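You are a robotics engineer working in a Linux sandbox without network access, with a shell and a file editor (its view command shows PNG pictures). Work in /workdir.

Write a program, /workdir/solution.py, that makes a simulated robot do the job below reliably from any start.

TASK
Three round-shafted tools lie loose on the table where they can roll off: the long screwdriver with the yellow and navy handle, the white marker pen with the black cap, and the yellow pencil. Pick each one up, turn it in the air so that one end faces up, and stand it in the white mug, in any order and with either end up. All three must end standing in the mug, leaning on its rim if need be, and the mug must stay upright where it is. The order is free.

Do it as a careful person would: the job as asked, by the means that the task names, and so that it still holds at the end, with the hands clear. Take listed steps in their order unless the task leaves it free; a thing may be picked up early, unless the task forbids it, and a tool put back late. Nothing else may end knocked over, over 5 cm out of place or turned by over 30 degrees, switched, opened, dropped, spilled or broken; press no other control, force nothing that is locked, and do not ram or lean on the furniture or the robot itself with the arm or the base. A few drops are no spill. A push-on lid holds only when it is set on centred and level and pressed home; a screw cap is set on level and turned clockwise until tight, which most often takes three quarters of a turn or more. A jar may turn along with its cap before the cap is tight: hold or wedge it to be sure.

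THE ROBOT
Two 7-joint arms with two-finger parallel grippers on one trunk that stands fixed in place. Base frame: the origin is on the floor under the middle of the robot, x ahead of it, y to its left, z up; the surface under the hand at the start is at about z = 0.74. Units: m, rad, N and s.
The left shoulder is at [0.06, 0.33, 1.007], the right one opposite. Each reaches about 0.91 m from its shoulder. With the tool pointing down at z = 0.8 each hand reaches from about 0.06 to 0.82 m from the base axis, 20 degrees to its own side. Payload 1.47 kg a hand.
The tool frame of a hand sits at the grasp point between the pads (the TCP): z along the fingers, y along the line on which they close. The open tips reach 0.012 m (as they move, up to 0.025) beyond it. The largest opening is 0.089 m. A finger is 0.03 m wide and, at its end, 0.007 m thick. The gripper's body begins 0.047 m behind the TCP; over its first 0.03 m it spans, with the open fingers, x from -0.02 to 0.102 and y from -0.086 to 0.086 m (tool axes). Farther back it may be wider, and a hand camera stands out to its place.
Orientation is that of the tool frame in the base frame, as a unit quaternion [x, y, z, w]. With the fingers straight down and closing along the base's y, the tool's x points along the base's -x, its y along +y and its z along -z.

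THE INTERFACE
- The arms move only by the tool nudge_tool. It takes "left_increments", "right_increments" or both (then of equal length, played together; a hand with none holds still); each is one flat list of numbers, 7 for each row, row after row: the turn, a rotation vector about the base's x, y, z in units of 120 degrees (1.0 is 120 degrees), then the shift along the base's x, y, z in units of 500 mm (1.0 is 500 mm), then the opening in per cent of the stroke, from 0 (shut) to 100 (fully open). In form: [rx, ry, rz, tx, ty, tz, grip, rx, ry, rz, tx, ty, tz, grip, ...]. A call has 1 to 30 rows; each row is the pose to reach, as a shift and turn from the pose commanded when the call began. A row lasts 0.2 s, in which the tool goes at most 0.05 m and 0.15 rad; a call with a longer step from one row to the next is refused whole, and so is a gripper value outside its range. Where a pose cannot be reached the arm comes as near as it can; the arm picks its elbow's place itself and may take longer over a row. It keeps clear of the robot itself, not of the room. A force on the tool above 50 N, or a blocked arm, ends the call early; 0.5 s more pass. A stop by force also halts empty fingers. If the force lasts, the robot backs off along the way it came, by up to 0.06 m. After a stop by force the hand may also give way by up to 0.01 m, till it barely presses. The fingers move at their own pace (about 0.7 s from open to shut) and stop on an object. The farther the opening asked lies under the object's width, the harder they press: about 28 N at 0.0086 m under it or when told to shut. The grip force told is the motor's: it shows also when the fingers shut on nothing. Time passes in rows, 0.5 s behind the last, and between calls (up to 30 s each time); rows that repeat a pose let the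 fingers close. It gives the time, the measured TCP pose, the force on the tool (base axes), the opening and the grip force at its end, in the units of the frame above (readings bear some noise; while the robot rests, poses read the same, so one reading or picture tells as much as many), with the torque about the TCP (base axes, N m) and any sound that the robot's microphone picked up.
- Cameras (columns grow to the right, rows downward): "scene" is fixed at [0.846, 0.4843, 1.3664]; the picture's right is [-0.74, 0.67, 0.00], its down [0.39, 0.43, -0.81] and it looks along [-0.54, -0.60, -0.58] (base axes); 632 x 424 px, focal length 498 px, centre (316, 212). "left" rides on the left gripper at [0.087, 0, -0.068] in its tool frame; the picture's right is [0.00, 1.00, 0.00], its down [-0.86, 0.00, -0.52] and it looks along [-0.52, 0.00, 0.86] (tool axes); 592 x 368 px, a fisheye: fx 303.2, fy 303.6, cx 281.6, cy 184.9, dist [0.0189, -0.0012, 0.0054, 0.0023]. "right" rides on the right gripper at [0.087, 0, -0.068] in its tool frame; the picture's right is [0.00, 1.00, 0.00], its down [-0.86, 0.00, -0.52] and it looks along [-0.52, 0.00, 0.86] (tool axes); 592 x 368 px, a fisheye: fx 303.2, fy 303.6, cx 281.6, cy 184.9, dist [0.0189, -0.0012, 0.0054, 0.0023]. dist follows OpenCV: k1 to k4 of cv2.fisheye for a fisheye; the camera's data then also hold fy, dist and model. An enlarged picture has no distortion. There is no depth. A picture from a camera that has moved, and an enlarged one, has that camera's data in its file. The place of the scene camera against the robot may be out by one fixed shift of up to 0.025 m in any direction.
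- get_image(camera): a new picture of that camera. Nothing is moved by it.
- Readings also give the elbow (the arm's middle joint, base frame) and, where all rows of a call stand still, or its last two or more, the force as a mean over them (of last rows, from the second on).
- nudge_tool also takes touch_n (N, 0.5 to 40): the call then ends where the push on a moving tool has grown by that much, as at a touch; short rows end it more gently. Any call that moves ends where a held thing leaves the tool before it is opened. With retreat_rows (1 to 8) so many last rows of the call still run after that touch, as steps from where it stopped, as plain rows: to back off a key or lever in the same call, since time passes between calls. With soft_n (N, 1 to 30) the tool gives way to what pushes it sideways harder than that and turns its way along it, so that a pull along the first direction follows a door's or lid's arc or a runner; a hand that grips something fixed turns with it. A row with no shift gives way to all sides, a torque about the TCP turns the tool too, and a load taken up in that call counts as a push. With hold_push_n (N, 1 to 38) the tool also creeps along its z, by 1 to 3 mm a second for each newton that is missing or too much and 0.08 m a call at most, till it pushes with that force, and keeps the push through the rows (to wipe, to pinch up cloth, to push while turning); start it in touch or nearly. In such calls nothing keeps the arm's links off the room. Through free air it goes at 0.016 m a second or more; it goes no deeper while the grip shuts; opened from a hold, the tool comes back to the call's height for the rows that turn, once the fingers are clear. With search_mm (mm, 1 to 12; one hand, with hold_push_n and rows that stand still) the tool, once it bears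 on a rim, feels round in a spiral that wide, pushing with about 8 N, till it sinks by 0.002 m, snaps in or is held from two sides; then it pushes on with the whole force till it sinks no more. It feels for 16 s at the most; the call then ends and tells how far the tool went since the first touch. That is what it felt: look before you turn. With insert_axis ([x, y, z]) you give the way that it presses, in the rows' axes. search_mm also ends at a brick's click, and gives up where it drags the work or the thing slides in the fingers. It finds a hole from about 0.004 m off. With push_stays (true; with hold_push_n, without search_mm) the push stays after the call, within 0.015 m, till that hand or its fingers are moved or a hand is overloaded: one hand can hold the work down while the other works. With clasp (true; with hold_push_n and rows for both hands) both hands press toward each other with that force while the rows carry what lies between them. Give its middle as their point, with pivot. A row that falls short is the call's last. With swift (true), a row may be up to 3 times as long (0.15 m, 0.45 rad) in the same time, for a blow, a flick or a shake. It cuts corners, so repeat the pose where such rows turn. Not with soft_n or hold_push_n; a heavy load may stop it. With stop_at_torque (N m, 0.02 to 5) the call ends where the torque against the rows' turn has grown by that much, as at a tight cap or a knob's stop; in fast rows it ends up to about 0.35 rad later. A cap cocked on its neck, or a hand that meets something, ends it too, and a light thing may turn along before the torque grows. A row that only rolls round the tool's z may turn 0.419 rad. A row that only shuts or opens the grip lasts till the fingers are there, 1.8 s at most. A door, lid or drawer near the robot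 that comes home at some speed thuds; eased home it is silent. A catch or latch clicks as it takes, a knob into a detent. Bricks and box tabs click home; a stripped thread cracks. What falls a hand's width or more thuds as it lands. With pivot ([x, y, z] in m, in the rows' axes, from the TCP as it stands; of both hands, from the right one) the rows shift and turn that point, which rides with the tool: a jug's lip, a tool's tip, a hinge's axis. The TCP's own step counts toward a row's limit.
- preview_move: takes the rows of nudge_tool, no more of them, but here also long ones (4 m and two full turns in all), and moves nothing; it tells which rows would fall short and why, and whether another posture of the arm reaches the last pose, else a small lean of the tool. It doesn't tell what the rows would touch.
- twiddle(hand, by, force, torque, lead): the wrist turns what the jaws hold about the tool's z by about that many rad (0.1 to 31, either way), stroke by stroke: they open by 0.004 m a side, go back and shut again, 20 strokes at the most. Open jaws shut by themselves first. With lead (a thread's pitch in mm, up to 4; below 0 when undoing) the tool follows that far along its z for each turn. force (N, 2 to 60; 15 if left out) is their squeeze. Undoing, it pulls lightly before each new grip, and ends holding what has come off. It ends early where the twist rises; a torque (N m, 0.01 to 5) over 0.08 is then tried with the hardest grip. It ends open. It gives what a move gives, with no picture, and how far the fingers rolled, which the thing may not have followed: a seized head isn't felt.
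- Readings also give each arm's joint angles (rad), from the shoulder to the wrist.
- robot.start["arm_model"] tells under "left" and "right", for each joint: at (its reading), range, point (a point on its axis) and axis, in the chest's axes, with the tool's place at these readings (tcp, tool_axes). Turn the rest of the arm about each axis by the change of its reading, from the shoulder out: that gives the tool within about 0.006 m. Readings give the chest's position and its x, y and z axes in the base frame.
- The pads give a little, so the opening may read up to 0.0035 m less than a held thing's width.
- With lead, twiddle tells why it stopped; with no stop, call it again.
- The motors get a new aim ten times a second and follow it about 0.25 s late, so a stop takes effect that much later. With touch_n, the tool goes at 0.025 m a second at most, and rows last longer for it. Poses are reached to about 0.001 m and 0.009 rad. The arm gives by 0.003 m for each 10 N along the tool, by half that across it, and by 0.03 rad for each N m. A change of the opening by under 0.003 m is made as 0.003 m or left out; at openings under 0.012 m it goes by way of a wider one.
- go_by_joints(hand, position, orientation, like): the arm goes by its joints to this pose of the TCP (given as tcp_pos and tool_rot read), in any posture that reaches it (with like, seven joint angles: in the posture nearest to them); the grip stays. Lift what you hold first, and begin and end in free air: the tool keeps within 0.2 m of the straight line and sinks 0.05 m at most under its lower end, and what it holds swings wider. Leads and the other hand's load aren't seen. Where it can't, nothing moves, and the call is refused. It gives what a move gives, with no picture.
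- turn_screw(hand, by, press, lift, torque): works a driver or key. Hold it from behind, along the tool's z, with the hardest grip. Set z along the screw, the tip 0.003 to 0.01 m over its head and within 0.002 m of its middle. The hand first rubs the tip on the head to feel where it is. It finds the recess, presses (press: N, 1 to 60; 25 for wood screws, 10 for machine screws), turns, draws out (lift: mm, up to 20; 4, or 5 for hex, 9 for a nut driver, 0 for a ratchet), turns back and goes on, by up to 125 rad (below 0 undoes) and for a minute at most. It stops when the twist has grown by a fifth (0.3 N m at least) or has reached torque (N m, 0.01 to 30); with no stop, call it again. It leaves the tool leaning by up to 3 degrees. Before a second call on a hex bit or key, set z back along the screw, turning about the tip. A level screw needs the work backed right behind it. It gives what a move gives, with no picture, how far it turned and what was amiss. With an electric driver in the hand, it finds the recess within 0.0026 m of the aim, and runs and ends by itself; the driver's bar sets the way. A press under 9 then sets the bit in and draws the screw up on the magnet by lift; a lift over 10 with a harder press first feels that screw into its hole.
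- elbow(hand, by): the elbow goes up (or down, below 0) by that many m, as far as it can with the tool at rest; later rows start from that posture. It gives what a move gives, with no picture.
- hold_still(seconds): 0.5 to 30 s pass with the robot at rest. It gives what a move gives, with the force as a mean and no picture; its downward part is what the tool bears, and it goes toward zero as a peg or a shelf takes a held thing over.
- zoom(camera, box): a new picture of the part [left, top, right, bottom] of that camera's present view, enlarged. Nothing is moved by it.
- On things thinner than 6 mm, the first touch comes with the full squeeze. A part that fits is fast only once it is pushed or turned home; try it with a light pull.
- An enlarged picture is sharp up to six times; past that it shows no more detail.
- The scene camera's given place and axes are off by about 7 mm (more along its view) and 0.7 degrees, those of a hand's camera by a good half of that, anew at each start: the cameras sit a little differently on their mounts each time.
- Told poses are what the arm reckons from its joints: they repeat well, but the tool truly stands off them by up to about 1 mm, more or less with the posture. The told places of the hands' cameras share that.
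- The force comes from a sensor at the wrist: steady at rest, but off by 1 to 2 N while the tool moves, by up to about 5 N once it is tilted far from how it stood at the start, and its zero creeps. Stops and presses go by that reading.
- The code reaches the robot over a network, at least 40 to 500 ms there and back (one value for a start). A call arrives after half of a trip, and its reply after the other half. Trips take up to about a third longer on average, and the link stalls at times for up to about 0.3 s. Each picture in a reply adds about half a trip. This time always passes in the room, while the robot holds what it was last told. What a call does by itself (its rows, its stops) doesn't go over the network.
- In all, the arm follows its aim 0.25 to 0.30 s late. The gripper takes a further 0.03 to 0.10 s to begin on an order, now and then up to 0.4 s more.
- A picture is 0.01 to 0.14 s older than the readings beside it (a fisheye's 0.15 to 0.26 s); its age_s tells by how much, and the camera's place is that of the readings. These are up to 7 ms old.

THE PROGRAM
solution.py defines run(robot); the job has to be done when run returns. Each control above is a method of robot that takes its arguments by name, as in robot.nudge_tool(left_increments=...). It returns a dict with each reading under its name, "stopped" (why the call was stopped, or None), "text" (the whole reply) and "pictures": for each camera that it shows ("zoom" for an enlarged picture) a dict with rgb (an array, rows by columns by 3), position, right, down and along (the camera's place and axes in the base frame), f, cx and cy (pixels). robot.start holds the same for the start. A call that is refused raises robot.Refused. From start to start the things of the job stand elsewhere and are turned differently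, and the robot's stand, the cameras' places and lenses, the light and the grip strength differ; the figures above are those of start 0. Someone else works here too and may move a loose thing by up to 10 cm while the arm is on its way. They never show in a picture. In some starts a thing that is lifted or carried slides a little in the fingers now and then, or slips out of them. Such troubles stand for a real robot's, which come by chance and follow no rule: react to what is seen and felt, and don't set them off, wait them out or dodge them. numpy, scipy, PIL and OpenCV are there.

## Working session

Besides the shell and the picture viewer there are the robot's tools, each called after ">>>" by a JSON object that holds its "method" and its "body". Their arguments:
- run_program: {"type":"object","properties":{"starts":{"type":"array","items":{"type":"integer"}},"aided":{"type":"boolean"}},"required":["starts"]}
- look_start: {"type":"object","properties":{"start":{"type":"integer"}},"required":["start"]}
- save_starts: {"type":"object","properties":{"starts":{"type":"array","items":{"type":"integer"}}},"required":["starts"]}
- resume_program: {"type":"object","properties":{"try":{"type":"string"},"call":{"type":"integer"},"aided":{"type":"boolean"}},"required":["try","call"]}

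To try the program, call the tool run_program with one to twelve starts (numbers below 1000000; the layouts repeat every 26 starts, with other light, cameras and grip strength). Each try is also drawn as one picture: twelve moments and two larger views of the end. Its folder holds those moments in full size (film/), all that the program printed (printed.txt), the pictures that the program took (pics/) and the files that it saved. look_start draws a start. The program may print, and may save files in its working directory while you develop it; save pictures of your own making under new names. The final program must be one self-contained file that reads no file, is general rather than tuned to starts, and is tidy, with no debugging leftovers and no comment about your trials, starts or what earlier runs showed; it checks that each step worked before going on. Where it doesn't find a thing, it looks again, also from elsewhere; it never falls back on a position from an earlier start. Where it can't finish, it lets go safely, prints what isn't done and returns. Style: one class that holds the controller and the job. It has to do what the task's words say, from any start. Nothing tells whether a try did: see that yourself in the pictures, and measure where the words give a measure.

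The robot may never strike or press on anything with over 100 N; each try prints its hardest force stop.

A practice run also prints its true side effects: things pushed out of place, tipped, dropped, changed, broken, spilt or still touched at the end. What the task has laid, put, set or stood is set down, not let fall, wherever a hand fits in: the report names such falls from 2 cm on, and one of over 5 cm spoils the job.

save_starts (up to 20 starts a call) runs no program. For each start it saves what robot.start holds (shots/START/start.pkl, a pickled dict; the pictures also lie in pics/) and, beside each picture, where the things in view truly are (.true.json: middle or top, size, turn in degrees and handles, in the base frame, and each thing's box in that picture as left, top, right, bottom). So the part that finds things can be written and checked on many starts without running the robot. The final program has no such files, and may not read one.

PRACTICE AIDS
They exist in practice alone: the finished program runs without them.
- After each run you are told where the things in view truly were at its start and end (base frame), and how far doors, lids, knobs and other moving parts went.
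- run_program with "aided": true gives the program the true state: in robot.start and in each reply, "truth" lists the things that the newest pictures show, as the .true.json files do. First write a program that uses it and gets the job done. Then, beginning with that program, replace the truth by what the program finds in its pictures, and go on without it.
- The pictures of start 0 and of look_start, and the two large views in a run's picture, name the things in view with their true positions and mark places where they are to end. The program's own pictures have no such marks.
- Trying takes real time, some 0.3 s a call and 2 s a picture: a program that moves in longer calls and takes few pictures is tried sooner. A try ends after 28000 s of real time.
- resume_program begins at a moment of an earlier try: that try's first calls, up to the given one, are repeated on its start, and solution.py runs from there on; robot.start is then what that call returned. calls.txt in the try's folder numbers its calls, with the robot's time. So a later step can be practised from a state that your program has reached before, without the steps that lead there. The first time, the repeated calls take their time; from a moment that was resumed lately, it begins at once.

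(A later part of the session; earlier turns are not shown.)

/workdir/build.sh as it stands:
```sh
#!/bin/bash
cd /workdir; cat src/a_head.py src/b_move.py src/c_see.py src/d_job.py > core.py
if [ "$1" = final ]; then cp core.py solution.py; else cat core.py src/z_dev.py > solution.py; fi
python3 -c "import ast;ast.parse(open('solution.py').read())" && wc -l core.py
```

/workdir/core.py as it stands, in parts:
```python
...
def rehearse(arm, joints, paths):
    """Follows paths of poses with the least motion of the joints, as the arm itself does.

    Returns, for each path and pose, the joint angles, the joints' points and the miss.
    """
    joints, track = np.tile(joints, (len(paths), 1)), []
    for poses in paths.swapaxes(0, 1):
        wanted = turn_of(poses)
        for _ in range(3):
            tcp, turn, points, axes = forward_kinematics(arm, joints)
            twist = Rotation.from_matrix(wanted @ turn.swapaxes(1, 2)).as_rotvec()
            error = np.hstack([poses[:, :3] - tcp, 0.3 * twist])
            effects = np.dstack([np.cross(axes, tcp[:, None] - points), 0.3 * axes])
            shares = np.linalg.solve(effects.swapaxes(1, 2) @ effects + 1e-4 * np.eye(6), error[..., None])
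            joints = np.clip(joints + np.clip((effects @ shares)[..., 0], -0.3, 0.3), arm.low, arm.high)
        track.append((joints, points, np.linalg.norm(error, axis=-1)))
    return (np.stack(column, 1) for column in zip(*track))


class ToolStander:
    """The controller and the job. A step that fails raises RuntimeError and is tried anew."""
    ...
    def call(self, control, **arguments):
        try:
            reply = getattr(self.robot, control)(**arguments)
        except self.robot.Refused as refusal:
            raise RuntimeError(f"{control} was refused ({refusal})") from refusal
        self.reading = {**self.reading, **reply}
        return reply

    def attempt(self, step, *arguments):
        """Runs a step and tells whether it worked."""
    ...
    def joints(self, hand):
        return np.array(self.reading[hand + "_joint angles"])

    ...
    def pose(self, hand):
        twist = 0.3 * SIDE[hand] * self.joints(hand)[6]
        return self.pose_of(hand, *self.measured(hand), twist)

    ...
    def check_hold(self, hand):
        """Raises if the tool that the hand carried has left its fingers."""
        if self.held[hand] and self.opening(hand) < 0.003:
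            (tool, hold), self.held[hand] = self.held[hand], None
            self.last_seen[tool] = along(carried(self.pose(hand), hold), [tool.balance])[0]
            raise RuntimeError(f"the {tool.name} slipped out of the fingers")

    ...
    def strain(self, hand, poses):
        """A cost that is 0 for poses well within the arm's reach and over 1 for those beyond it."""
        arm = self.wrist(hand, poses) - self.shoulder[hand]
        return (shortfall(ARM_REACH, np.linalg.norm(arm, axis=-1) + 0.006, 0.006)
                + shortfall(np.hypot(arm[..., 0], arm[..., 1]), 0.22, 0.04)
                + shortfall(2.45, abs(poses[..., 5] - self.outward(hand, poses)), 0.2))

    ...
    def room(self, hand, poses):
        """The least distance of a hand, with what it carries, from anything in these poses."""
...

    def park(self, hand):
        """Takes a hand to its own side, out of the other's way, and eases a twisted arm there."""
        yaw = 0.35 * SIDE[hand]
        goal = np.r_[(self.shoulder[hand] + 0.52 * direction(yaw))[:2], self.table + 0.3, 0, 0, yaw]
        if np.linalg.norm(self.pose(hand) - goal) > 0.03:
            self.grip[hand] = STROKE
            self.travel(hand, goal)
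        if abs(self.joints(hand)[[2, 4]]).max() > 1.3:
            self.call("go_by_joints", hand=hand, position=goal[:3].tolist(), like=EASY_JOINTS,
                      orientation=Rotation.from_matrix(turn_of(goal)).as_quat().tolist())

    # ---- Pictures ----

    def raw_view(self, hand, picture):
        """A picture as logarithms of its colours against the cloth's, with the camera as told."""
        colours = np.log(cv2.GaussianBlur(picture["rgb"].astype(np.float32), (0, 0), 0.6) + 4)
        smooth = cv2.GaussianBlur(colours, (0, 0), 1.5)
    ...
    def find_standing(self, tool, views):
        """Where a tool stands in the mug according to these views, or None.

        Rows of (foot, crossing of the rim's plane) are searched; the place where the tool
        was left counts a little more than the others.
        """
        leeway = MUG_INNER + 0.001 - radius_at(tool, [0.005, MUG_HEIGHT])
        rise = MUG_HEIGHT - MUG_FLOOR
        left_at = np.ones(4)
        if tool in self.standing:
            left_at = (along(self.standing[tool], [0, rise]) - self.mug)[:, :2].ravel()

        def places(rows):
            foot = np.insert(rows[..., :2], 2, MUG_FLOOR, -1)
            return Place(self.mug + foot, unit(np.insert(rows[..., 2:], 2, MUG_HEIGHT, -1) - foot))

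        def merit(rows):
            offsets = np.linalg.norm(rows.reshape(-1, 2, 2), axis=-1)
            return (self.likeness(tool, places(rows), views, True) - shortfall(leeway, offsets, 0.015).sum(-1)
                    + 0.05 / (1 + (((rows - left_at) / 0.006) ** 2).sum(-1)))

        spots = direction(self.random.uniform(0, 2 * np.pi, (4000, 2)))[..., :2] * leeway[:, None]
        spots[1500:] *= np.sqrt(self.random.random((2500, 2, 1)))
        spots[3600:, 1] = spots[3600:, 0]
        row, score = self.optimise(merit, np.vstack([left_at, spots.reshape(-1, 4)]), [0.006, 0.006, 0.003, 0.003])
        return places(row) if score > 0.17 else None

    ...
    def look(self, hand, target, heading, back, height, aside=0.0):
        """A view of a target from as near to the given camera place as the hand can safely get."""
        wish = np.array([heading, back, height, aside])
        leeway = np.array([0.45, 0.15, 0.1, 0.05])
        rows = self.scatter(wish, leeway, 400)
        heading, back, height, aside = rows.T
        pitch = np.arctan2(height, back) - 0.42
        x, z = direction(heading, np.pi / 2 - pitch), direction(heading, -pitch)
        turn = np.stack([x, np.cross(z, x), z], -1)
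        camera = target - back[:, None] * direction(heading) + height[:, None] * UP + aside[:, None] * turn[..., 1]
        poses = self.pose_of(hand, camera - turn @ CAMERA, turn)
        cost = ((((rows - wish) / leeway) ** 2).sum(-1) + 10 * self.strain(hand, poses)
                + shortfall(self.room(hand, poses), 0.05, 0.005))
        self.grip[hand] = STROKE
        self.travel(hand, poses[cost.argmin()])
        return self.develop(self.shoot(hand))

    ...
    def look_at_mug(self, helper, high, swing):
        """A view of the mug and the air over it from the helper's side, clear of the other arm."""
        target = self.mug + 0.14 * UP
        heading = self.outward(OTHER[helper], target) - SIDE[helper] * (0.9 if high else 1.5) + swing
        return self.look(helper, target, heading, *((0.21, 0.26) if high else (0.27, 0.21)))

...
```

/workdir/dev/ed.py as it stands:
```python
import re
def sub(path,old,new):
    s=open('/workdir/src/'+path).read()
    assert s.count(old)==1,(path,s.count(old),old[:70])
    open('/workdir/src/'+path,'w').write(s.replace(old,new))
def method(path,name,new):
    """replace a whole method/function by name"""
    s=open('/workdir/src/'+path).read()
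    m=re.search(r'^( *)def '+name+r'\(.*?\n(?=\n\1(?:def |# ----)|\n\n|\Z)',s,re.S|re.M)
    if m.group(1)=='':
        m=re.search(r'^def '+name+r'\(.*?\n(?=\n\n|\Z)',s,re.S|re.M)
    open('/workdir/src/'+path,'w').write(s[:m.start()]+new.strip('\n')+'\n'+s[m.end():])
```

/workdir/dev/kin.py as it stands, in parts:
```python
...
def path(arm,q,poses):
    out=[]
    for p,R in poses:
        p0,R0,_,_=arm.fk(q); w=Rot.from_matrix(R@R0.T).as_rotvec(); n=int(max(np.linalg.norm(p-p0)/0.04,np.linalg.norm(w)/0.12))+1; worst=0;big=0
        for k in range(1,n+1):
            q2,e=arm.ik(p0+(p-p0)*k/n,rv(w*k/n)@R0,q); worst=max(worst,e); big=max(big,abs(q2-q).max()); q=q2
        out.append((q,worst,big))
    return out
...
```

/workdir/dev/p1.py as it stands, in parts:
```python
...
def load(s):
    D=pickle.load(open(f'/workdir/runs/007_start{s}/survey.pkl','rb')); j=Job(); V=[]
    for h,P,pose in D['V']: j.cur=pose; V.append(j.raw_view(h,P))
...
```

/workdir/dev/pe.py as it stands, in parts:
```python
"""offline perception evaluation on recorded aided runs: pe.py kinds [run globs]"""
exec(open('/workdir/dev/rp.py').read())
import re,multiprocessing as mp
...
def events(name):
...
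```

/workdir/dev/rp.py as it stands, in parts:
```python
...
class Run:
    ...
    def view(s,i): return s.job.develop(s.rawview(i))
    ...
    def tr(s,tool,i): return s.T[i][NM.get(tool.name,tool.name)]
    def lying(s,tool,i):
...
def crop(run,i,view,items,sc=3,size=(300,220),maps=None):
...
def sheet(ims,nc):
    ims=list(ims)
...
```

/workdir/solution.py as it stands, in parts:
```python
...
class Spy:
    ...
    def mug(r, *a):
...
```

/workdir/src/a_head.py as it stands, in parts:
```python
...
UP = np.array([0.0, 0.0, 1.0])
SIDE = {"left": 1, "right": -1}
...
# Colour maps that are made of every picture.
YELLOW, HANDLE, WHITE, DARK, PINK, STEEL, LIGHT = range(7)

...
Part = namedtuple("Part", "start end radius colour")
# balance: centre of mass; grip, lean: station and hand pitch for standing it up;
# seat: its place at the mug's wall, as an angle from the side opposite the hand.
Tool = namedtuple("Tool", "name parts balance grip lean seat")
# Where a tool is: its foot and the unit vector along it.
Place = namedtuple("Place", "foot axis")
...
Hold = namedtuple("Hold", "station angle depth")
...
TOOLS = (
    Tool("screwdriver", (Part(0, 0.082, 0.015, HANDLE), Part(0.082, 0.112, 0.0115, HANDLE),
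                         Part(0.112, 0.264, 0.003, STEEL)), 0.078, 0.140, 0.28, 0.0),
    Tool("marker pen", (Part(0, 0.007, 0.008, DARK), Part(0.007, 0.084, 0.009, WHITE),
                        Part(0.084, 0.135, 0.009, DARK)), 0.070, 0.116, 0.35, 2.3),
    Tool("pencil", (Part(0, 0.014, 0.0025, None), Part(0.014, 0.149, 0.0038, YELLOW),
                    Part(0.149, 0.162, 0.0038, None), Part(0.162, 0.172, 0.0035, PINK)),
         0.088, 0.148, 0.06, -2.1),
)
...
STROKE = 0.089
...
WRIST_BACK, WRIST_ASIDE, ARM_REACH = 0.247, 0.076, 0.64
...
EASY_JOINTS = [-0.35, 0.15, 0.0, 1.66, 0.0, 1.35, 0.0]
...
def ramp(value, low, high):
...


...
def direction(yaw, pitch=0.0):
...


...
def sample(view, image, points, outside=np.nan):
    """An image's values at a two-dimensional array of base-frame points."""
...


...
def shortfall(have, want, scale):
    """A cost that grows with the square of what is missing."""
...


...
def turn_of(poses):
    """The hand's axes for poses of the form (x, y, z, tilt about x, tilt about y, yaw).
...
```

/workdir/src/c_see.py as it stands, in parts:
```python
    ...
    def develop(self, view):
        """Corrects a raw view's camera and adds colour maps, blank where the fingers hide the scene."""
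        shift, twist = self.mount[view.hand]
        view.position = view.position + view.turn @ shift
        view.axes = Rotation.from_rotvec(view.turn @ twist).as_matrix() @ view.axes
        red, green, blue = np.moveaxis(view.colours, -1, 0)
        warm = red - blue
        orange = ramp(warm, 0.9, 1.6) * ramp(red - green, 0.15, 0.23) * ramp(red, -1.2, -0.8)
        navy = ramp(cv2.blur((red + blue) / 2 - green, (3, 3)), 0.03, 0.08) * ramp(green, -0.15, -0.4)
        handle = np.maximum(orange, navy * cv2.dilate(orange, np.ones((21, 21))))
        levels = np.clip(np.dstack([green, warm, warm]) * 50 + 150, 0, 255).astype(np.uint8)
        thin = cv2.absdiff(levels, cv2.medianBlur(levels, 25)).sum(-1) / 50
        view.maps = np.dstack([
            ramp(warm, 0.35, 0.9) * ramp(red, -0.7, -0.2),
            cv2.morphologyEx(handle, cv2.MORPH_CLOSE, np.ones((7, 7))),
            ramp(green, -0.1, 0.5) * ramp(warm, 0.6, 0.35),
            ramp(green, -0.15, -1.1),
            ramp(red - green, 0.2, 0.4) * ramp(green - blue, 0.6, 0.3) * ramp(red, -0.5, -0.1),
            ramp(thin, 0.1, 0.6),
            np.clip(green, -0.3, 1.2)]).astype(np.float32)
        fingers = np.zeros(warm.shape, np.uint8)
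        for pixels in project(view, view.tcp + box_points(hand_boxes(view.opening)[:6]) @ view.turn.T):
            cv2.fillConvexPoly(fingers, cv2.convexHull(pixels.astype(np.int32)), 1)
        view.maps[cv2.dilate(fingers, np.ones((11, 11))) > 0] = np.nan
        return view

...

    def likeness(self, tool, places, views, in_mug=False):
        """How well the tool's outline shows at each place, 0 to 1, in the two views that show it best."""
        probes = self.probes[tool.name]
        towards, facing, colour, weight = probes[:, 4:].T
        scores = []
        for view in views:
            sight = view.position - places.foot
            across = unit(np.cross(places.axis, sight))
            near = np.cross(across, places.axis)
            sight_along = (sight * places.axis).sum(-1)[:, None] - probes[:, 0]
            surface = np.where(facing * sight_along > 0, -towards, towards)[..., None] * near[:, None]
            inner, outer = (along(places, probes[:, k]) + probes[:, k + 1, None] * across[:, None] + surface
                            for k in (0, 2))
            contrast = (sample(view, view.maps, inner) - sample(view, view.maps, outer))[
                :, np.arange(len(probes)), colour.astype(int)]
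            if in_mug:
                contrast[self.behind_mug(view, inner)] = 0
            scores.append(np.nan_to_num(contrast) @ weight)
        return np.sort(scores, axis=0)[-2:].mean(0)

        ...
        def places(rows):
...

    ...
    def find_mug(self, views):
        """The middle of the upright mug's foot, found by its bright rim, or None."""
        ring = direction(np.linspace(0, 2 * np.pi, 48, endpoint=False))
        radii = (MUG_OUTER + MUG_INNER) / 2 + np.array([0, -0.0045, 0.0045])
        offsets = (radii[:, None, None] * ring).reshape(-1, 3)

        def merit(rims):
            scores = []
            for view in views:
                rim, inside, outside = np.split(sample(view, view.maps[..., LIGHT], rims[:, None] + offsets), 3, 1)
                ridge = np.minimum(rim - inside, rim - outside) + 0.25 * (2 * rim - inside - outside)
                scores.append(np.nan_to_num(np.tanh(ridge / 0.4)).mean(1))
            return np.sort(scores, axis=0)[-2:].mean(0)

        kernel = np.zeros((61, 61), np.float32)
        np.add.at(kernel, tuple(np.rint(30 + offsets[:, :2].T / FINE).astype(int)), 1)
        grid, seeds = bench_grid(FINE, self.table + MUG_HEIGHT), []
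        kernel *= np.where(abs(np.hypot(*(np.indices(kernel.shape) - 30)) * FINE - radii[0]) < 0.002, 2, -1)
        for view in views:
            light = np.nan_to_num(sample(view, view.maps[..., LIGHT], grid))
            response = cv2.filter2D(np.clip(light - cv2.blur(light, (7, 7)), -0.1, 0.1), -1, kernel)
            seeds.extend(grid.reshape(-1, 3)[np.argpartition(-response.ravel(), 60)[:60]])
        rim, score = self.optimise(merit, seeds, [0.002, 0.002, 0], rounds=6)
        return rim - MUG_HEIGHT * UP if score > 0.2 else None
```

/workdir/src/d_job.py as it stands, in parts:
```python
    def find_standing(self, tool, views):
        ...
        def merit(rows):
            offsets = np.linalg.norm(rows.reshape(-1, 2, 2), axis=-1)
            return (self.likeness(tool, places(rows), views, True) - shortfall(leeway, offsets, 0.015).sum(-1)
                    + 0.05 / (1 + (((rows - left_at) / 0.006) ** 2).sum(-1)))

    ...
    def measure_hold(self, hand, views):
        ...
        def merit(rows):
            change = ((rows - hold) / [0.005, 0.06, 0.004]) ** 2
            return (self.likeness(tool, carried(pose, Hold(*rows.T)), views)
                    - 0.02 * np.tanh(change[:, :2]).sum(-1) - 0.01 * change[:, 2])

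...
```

```bash
cd /workdir; cat > /tmp/e2.py <<'EOF'
import sys; sys.path.insert(0,'/workdir/dev')
from ed import *
sub('a_head.py','''(Part(0, 0.082, 0.015, HANDLE), Part(0.082, 0.112, 0.0115, HANDLE),
                         Part(0.112, 0.264, 0.003, STEEL))''','''(Part(0.002, 0.01, 0.0125, HANDLE), Part(0.01, 0.082, 0.015, HANDLE),
                         Part(0.082, 0.111, 0.0115, HANDLE), Part(0.111, 0.128, 0.003, None),
                         Part(0.128, 0.264, 0.003, STEEL))''')
sub('a_head.py','YELLOW, HANDLE, WHITE, DARK, PINK, STEEL, LIGHT = range(7)','YELLOW, HANDLE, WHITE, DARK, PINK, STEEL, LIGHT, WARMTH = range(8)')
sub('c_see.py','''            np.clip(green, -0.3, 1.2)]).astype''','''            green,
            warm]).astype''')
sub('c_see.py','''                rim, inside, outside = np.split(sample(view, view.maps[..., LIGHT], rims[:, None] + offsets), 3, 1)
''','''                light = sample(view, view.maps[..., LIGHT], rims[:, None] + offsets).clip(-0.3, 1.2)
                rim, inside, outside = np.split(light, 3, 1)
''')
sub('c_see.py','''np.nan_to_num(sample(view, view.maps[..., LIGHT], grid))
''','''np.nan_to_num(sample(view, view.maps[..., LIGHT], grid)).clip(-0.3, 1.2)
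''')
sub('c_see.py','''            contrast = (sample(view, view.maps, inner) - sample(view, view.maps, outer))[
                :, np.arange(len(probes)), colour.astype(int)]
''','''            inside = sample(view, view.maps, inner)
            change = inside - sample(view, view.maps, outer)
            contrast = change[:, np.arange(len(probes)), colour.astype(int)]
            if off_cloth:
                pale = ramp(inside[..., LIGHT], -0.6, -0.2) * ramp(abs(inside[..., WARMTH] - 0.4), 0.35, 0.2)
                edge = ramp(abs(change[..., LIGHT]) + 2 * abs(change[..., WARMTH]), 0.1, 0.6)
                contrast = np.where(colour == WHITE, np.maximum(contrast, pale * edge), contrast)
''')
sub('c_see.py','''def likeness(self, tool, places, views, in_mug=False):''','''def likeness(self, tool, places, views, off_cloth=False, in_mug=False):''')
sub('d_job.py','''places(rows), views, True)''','''places(rows), views, True, True)''')
sub('d_job.py','''Hold(*rows.T)), views)''','''Hold(*rows.T)), views, True)''')
EOF
python3 /tmp/e2.py; ./build.sh; export OMP_NUM_THREADS=1 OPENBLAS_NUM_THREADS=1; python3 dev/pe.py hover,hold,stand | grep -v pencil
```

```text
1224 core.py
hold  marker pen-1       n=11 s=0.59/0.67/0.73 @10_start8#69 mean=[ 1.3 -0.2  0.4  3.6] sd=[1.8 0.4 0.8 6.6] worst=[ 0.9 -0.1  1.3 23.8] @10_start2#69
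hold  marker pen-2       n=11 s=0.48/0.54/0.61 @10_start10#68 mean=[ 1.6 -0.4  0.3  3.6] sd=[1.6 0.5 1.1 6.8] worst=[ 1.1 -0.3  0.3 24.4] @10_start2#67
hold  screwdriver-1      n=11 s=0.47/0.50/0.54 @10_start3#67 mean=[-1.1  0.1  0.8  1.4] sd=[1.2 0.5 1.1 1.8] worst=[-2.2  0.1  1.2  4.5] @10_start5#42
hold  screwdriver-2      n=11 s=0.45/0.52/0.55 @09_start6#41 mean=[-1.   0.  -0.2  1.5] sd=[1.1 0.6 1.  2.2] worst=[ 1.   0.6 -3.   7.8] @10_start3#65
hover marker pen-st      n=11 s=0.38/0.46/0.52 @10_start8#57 mean=[ 2.2  1.  -0.1] sd=[1.1 0.6 0.6] worst=[ 4.3  1.2 -0.2] @10_start9#56
hover screwdriver-sh     n=12 s=0.59/0.62/0.71 @10_start8#18 mean=[-0.7 -0.5 -0.5] sd=[0.9 1.  0.4] worst=[-1.1 -2.1 -0.9] @10_start4#18
hover screwdriver-st     n=12 s=0.63/0.70/0.75 @10_start2#30 mean=[-0.6 -0.3 -0.1] sd=[1.1 0.9 0.4] worst=[-2.6  0.6 -0.9] @10_start3#54
stand marker pen-2       n=16 s=0.25/0.37/0.42 @09_start6#117 mean=[3.2 4.9] sd=[1.6 1.1] worst=[-1.2  6.6] @10_start3#133
stand marker pen-2-NEG   n=25 s=0.08/0.12/0.16 @10_start5#66
stand marker pen-3       n=14 s=0.32/0.35/0.42 @10_start3#146 mean=[3.4 4.3] sd=[1.4 0.9] worst=[2.2 6.4] @10_start3#146
stand marker pen-3-NEG   n= 8 s=0.12/0.13/0.18 @10_start3#78
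stand screwdriver-2      n=30 s=0.38/0.43/0.53 @09_start1#119 mean=[-0.3 -1. ] sd=[1.2 1.4] worst=[-4.   0.6] @10_start3#133
stand screwdriver-2-NEG  n=11 s=0.07/0.08/0.09 @10_start2#41
stand screwdriver-3      n=22 s=0.43/0.46/0.51 @10_start10#81 mean=[-0.8 -1.2] sd=[1.4 1.2] worst=[-3.8 -0.1] @10_start3#146
```

```bash
cd /workdir; cat > /tmp/t.py <<'EOF'
exec(open('/workdir/dev/pe.py').read().split("if __name__")[0])
np.set_printoptions(precision=0,suppress=True,linewidth=170)
t=TOOLS[1]; ims=[]
sh=np.arange(-0.01,0.0101,0.0005)
for name in ('010_start7','010_start3','010_start8','010_start4'):
  r=Run(name); j=r.job; E=events(name)
  L=[(c[-1],'hover') for k,c,tl,*_ in E if k=='hover' and tl==t]+[(i,'stand') for k,c,*_ in E if k=='mug' and len(c)==3 and r.tr(t,c[0])['centre'][2]>0.8 for i in c[:2]][:2]
  for i,kind in L:
    v=r.view(i); tp=r.lying(t,i) if kind=='hover' else Place(np.array(r.tr(t,i)['centre'])-0.0675*UP+(j.table-0.74)*UP,UP)
    P=Place(tp.foot+sh[:,None]*tp.axis,np.tile(tp.axis,(len(sh),1)))
    pr=j.probes[t.name].copy(); side=pr[:,0]==pr[:,2]; o=f'{name} {i} {kind} table {j.table:.4f}'
    for nm,m in (('butt',~side&(pr[:,0]+pr[:,2]<.004)),('ring',~side&(abs(pr[:,0]+pr[:,2]-.014)<.002)),('cap',~side&(abs(pr[:,0]-.084)<.02)),('top',~side&(pr[:,0]>.12))):
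        j.probes[t.name]=pr[m]; s=j.likeness(t,P,[v])/pr[m,7].sum(); w=np.maximum(s-0.7*s.max(),0)
        o+=f' {nm} {(w@sh)/(w.sum()+1e-9)*1000:.1f} ({s.max():.2f})'
    j.probes[t.name]=pr; print(o)
    if kind=='hover' and len(ims)<2: ims.append(crop(r,i,v,[(t,tp,(0,255,0))],3,(120,330)))
sheet(ims,2)
EOF
python3 /tmp/t.py
```

```text
010_start7 56 hover table 0.7393 butt 0.0 (-0.04) ring 1.7 (0.46) cap 2.9 (0.70) top -2.1 (0.67)
010_start7 77 stand table 0.7393 butt 0.0 (0.00) ring -2.2 (0.02) cap 5.9 (0.51) top -1.7 (0.62)
010_start7 79 stand table 0.7393 butt 0.0 (0.00) ring 0.6 (0.02) cap 7.0 (0.46) top -1.8 (0.70)
010_start3 81 hover table 0.7402 butt 0.0 (0.00) ring 1.7 (0.50) cap 4.8 (0.70) top -0.1 (0.77)
010_start3 101 stand table 0.7402 butt 0.0 (0.00) ring -4.8 (0.01) cap 6.0 (0.55) top -0.4 (0.77)
010_start3 103 stand table 0.7402 butt -9.6 (0.00) ring 9.5 (0.04) cap 2.6 (0.27) top -0.6 (0.24)
010_start8 57 hover table 0.7385 butt 0.0 (0.00) ring -0.2 (0.50) cap 2.8 (0.68) top -2.3 (0.79)
010_start8 77 stand table 0.7385 butt 0.0 (0.00) ring -6.5 (0.02) cap 4.2 (0.52) top -4.2 (0.57)
010_start8 79 stand table 0.7385 butt 0.1 (0.01) ring 1.1 (0.01) cap 4.7 (0.41) top -3.8 (0.67)
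010_start4 58 hover table 0.7386 butt -2.8 (0.13) ring 1.3 (0.45) cap 2.9 (0.80) top -2.4 (0.83)
010_start4 79 stand table 0.7386 butt 0.0 (0.00) ring -1.4 (0.00) cap 1.8 (0.53) top -3.2 (0.82)
010_start4 81 stand table 0.7386 butt 0.0 (-0.00) ring 8.3 (0.01) cap 3.2 (0.45) top -4.1 (0.82)
```

View /workdir/dev/o.png

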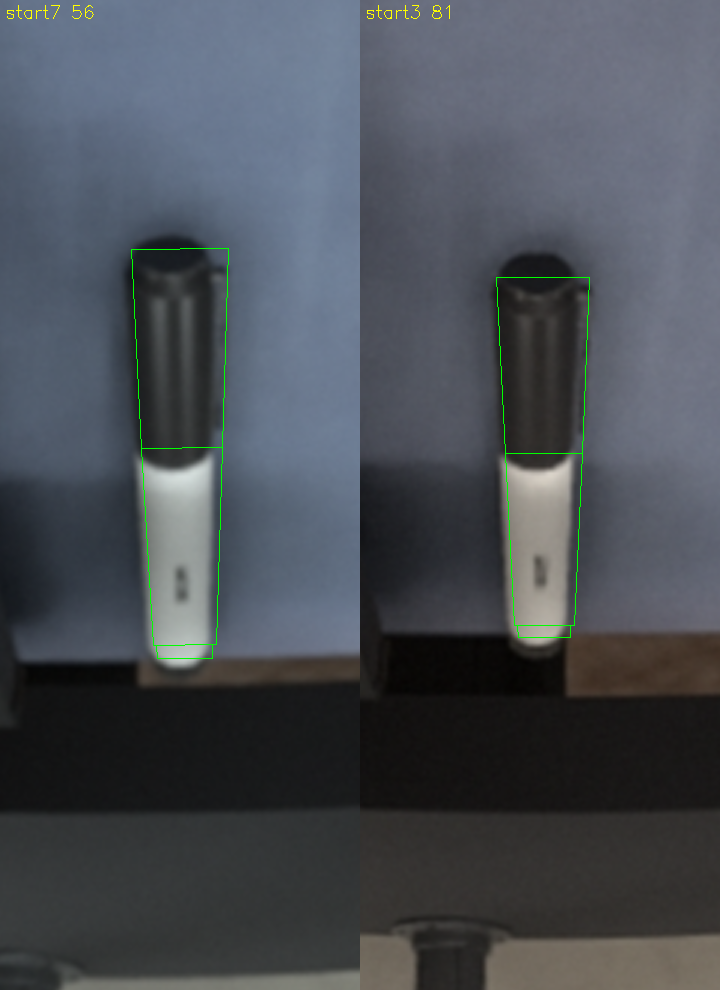

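```bash
cd /workdir; cat > /tmp/e2.py <<'EOF'
import sys; sys.path.insert(0,'/workdir/dev')
from ed import *
sub('a_head.py','''(Part(0, 0.007, 0.008, DARK), Part(0.007, 0.084, 0.009, WHITE),
                        Part(0.084, 0.135, 0.009, DARK)), 0.070, 0.116, 0.35, 2.3)''','''(Part(0, 0.008, 0.0075, DARK), Part(0.008, 0.0875, 0.009, WHITE),
                        Part(0.0875, 0.134, 0.0085, DARK)), 0.070, 0.116, 0.35, 2.3, 0.22)''')
sub('a_head.py','0.078, 0.140, 0.28, 0.0)','0.078, 0.140, 0.28, 0.0, 0.25)')
sub('a_head.py','0.088, 0.148, 0.06, -2.1)','0.088, 0.148, 0.06, -2.1, 0.35)')
sub('a_head.py','''opposite the hand.
Tool = namedtuple("Tool", "name parts balance grip lean seat")''','''opposite the hand;
# proof: the likeness from which it counts as seen in the mug.
Tool = namedtuple("Tool", "name parts balance grip lean seat proof")''')
sub('d_job.py','if score > 0.17 else','if score > tool.proof else')
sub('d_job.py','''        cost = ((((rows - wish) / leeway) ** 2).sum(-1) + 10 * self.strain(hand, poses)
                + shortfall(self.room(hand, poses), 0.05, 0.005))
''','''        stretch = np.linalg.norm(poses[:, :3] - WRIST_BACK * z - self.shoulder[hand], axis=-1) + WRIST_ASIDE
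        cost = ((((rows - wish) / leeway) ** 2).sum(-1) + 10 * self.strain(hand, poses)
                + shortfall(ARM_REACH - 0.03, stretch, 0.02) + shortfall(self.room(hand, poses), 0.05, 0.005))
''')
sub('d_job.py','(0.9 if high else 1.5)','(0.8 if high else 1.35)')
method('b_move.py','park','''
    def park(self, hand):
        """Takes a hand to its own side, out of the other's way, and unwinds a twisted arm there."""
        yaw = 0.35 * SIDE[hand]
        goal = np.r_[(self.shoulder[hand] + 0.52 * direction(yaw))[:2], self.table + 0.3, 0, 0, yaw]
        if not self.held[hand]:
            self.grip[hand] = STROKE
        there = np.linalg.norm(self.pose(hand) - goal) < 0.03 or self.attempt(self.travel, hand, goal)
        if there and abs(self.joints(hand)[[2, 4]]).max() < 1.3:
            return
        if np.linalg.norm(self.pose(hand)[:3] - goal[:3]) > 0.15:
            raise RuntimeError(f"the {hand} hand can't get out of the way")
        self.call("go_by_joints", hand=hand, position=goal[:3].tolist(), like=EASY_JOINTS,
                  orientation=Rotation.from_matrix(turn_of(goal)).as_quat().tolist())
        self.check_hold(hand)
''')
EOF
python3 /tmp/e2.py; ./build.sh; export OMP_NUM_THREADS=1 OPENBLAS_NUM_THREADS=1; python3 dev/pe.py hover,hold,stand,lying | grep  -E "marker|lying"
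cat core.py > solution.py; cat >> solution.py <<'EOF'
def run(robot):
    import pickle
    robot.start['arm_model'] = pickle.load(open('/workdir/shots/9/start.pkl', 'rb'))['arm_model']
    j = ToolStander(robot); print(j.joints('right'), j.pose('right'))
    j.attempt(j.park, 'right'); print(j.joints('right'), j.pose('right'), j.reading['text'][:300])
EOF
```

```text
1230 core.py
hold  marker pen-1       n=11 s=0.65/0.70/0.77 @10_start8#69 mean=[-1.2 -0.2  0.6  3.1] sd=[2.  0.4 0.7 6.8] worst=[-1.6 -0.1  1.3 24. ] @10_start2#69
hold  marker pen-2       n=11 s=0.48/0.56/0.61 @10_start3#91 mean=[-1.2 -0.4  0.6  3.1] sd=[1.7 0.5 1.2 6.5] worst=[-1.7 -0.3  1.  23. ] @10_start2#67
hover marker pen-st      n=11 s=0.42/0.49/0.55 @10_start8#57 mean=[-1.   1.   0.1] sd=[1.  0.5 0.8] worst=[-2.1  1.1 -0.1] @09_start1#56
lying marker pen         n=36 s=-0.00/0.11/0.22 @09_start6#126 mean=[nan nan nan] sd=[nan nan nan] worst=[nan nan nan] @09_start6#122
lying pencil             n= 3 s=0.70/0.81/0.87 @10_start10#110 mean=[ 0.9 -0.9 -0.2] sd=[0.5 0.9 1. ] worst=[ 0.2 -2.2 -1.6] @10_start10#110
lying screwdriver        n= 1 s=0.70/0.70/0.70 @10_start3#40 mean=[0.  1.3 0.2] sd=[0. 0. 0.] worst=[0.  1.3 0.2] @10_start3#40
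stand marker pen-2       n=16 s=0.29/0.40/0.44 @09_start6#117 mean=[1.5 2.8] sd=[1.9 1.7] worst=[-2.9  4.9] @10_start3#133
stand marker pen-2-NEG   n=25 s=0.08/0.11/0.14 @10_start8#67
stand marker pen-3       n=14 s=0.34/0.40/0.44 @10_start7#108 mean=[1.4 2.4] sd=[1.7 1.6] worst=[-0.1  5.7] @10_start3#146
stand marker pen-3-NEG   n= 8 s=0.11/0.13/0.16 @10_start9#53/workdir/dev/pe.py:60: RuntimeWarning: Mean of empty slice
  print(f"{key[0]:5} {key[1]:18} n={len(X):2} s={S.min():.2f}/{np.median(S):.2f}/{S.max():.2f} @{lo[2][1:]}#{lo[3]}"+('' if 'NEG' in key[1] else f" mean={np.nanmean(E,0)} sd={np.nanstd(E,0)} worst={np.array(w[5])} @{w[2][1:]}#{w[3]}"))
numpy/lib/_nanfunctions_impl.py:2015: RuntimeWarning: Degrees of freedom <= 0 for slice.
  var = nanvar(a, axis=axis, dtype=dtype, out=out, ddof=ddof,
```

>>> {"method": "resume_program", "body": {"try": "010_start9", "call": 77, "aided": true}}

```text
start 9: the program ran to its end; ended at 212 s after 1 calls; force stops 0; side effects: none; picture: runs/011_start9/film.png
truly, at the start (base frame, m): marker pen middle [0.46, -0.115, 0.749], turned 0.0 degrees; mug middle [0.798, 0.126, 0.787], turned 110.0 degrees; pencil middle [0.551, -0.223, 0.744], turned 124.0 degrees; navy-striped screwdriver middle [0.573, 0.1, 0.755], turned -34.0 degrees; olive air stapler hose coupler middle [0.365, 0.016, 0.762], turned -89.0 degrees; olive air stapler middle [0.491, 0.0, 0.762], turned -89.0 degrees; olive air stapler magazine slide middle [0.465, -0.06, 0.762], slid to 0.0 (shut 0.0, open 0.11); olive air stapler trigger middle [0.52, -0.02, 0.762], turned to -0.0 degrees (shut 0.0, open 14.0); linen tie middle [0.323, 0.333, 0.696], its own corners [[0.318, 0.347, 0.619], [0.321, 0.315, 0.62], [0.35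, 0.319, 0.763], [0.349, 0.352, 0.762]], 28% lying open
truly, at the end (base frame, m): marker pen middle [0.796, 0.127, 0.815], turned -5.0 degrees; mug middle [0.798, 0.126, 0.787], turned 110.0 degrees; pencil middle [0.551, -0.223, 0.744], turned 124.0 degrees; navy-striped screwdriver middle [0.817, 0.104, 0.879], turned 97.0 degrees; olive air stapler middle [0.491, 0.0, 0.762], turned -89.0 degrees; olive air stapler trigger middle [0.52, -0.02, 0.762], turned to -0.0 degrees (shut 0.0, open 14.0); linen cover middle [0.572, 0.45, 0.779], its own corners [[0.341, 0.657, 0.751], [0.363, 0.22, 0.75], [0.797, 0.25, 0.742], [0.775, 0.672, 0.742]], 82% lying open; mobile phone middle [0.843, -0.033, 0.745], turned -102.0 degrees; olive air stapler magazine slide middle [0.465, -0.06, 0.762], slid to 0.0 (shut 0.0, open 0.11); olive air stapler hose coupler middle [0.365, 0.016, 0.762], turned -89.0 degrees
truly, parts that move: olive air stapler magazine slide slides from 0 (shut) to 110 (open) mm: 0 at the start, 0 to 0 on the way, 0 at the end; olive air stapler trigger turns from 0 (shut) to 14 (open) degrees: -0 at the start, -0 to -0 on the way, -0 at the end; yellow air stapler trigger turns from 0 (shut) to 14 (open) degrees: -0 at the start, -0 to -0 on the way, -0 at the end; yellow air stapler magazine slide slides from 0 (shut) to 110 (open) mm: 0 at the start, 0 to 0 on the way, 0 at the end
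[-0.023  1.063 -0.133  0.408 -1.539 -1.251  1.808] [ 0.7006     -0.1034      1.1946      1.40106136 -0.59749835  1.05475558]
A step failed: the right hand did not get where it was sent.
A step failed: the right hand can't get out of the way.
[ 0.237  0.827 -0.66   0.447 -1.983 -1.606  1.946] [ 0.599      -0.1323      1.1503      0.65036701 -0.30680899  1.28443976] time: 212.1
left_tcp_pos: [0.6593, 0.1672, 0.9554]
left_tool_rot: [0.8, -0.117, 0.583, 0.083]
left_wrist_force: [2.7, 1.0, -0.7]
left_torque: [-0.06, 0.02, -0.26]
left_gripper_width: 0.0402
left_grip_force: 0.1
left_joint angles: [0.209, 0.428, 0.044, 2.353, -0.042, -0.895, -0.007]
left_elbow: [0.22
```

```bash
cd /workdir; cat > /tmp/e2.py <<'EOF'
import sys; sys.path.insert(0,'/workdir/dev')
from ed import *
sub('b_move.py','''        there = np.linalg.norm(self.pose(hand) - goal) < 0.03 or self.attempt(self.travel, hand, goal)
        if there and abs(self.joints(hand)[[2, 4]]).max() < 1.3:
            return
        if np.linalg.norm(self.pose(hand)[:3] - goal[:3]) > 0.15:
''','''        for _ in range(3):
            if np.linalg.norm(self.pose(hand) - goal) > 0.05:
                self.attempt(self.travel, hand, goal)
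        miss = self.pose(hand) - goal
        if np.linalg.norm(miss) < 0.05 and abs(self.joints(hand)[[2, 4]]).max() < 1.3:
            return
        if np.linalg.norm(miss[:3]) > 0.15:
''')
EOF
python3 /tmp/e2.py; ./build.sh
cat core.py > solution.py; cat >> solution.py <<'EOF'
def run(robot):
    import pickle
    robot.start['arm_model'] = pickle.load(open('/workdir/shots/9/start.pkl', 'rb'))['arm_model']
    j = ToolStander(robot); j.mug=np.array([0.8,0.11,0.74]); print(j.joints('right'), j.pose('right'))
    j.attempt(j.park, 'right'); print(j.joints('right'), j.pose('right'), j.reading['time'])
    j.attempt(j.travel, 'right', np.array([0.55,-0.22,0.9,0,0,1.0])); print(j.joints('right'), j.pose('right'), j.reading['time'])
EOF
```

```text
1233 core.py
```

>>> {"method": "resume_program", "body": {"try": "010_start9", "call": 77}}

```text
start 9: the program ran to its end; ended at 235 s after 6 calls; force stops 0; side effects: none; picture: runs/012_start9/film.png
truly, at the start (base frame, m): marker pen middle [0.46, -0.115, 0.749], turned 0.0 degrees; mug middle [0.798, 0.126, 0.787], turned 110.0 degrees; pencil middle [0.551, -0.223, 0.744], turned 124.0 degrees; navy-striped screwdriver middle [0.573, 0.1, 0.755], turned -34.0 degrees; olive air stapler hose coupler middle [0.365, 0.016, 0.762], turned -89.0 degrees; olive air stapler middle [0.491, 0.0, 0.762], turned -89.0 degrees; olive air stapler magazine slide middle [0.465, -0.06, 0.762], slid to 0.0 (shut 0.0, open 0.11); olive air stapler trigger middle [0.52, -0.02, 0.762], turned to -0.0 degrees (shut 0.0, open 14.0); linen tie middle [0.323, 0.333, 0.696], its own corners [[0.318, 0.347, 0.619], [0.321, 0.315, 0.62], [0.35, 0.319, 0.763], [0.349, 0.352, 0.762]], 28% lying open
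truly, at the end (base frame, m): marker pen middle [0.796, 0.127, 0.815], turned -5.0 degrees; mug middle [0.798, 0.126, 0.787], turned 110.0 degrees; pencil middle [0.551, -0.223, 0.744], turned 124.0 degrees; navy-striped screwdriver middle [0.817, 0.104, 0.879], turned 97.0 degrees; olive air stapler magazine slide middle [0.465, -0.06, 0.762], slid to 0.0 (shut 0.0, open 0.11); olive air stapler trigger middle [0.52, -0.02, 0.762], turned to -0.0 degrees (shut 0.0, open 14.0); olive air stapler middle [0.491, 0.0, 0.762], turned -89.0 degrees; olive air stapler hose coupler middle [0.365, 0.016, 0.762], turned -89.0 degrees; linen cover middle [0.572, 0.45, 0.779], its own corners [[0.341, 0.657, 0.751], [0.363, 0.22, 0.75], [0.797, 0.25, 0.742], [0.775, 0.672, 0.742]], 82% lying open; mobile phone middle [0.843, -0.033, 0.745], turned -102.0 degrees
truly, parts that move: olive air stapler magazine slide slides from 0 (shut) to 110 (open) mm: 0 at the start, 0 to 0 on the way, 0 at the end; olive air stapler trigger turns from 0 (shut) to 14 (open) degrees: -0 at the start, -0 to -0 on the way, -0 at the end
[-0.026  1.089 -0.117  0.426 -1.553 -1.26   1.747] [ 0.7042     -0.1044      1.1712      1.3925538  -0.57397435  1.08553824]
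A step failed: the right hand did not get where it was sent.
A step failed: the right hand did not get where it was sent.
A step failed: the right hand did not get where it was sent.
[-0.278  0.14  -0.079  1.663  0.01   1.339 -0.007] [ 0.5484     -0.5082      1.0401     -0.00231803 -0.00161862 -0.35166055] 230.3
[ 0.005  0.183  0.227  2.021 -0.054  0.942 -0.74 ] [ 5.50300000e-01 -2.20100000e-01  9.00200000e-01 -1.75374760e-03
 -9.58768621e-04  1.00060762e+00] 235.1
```

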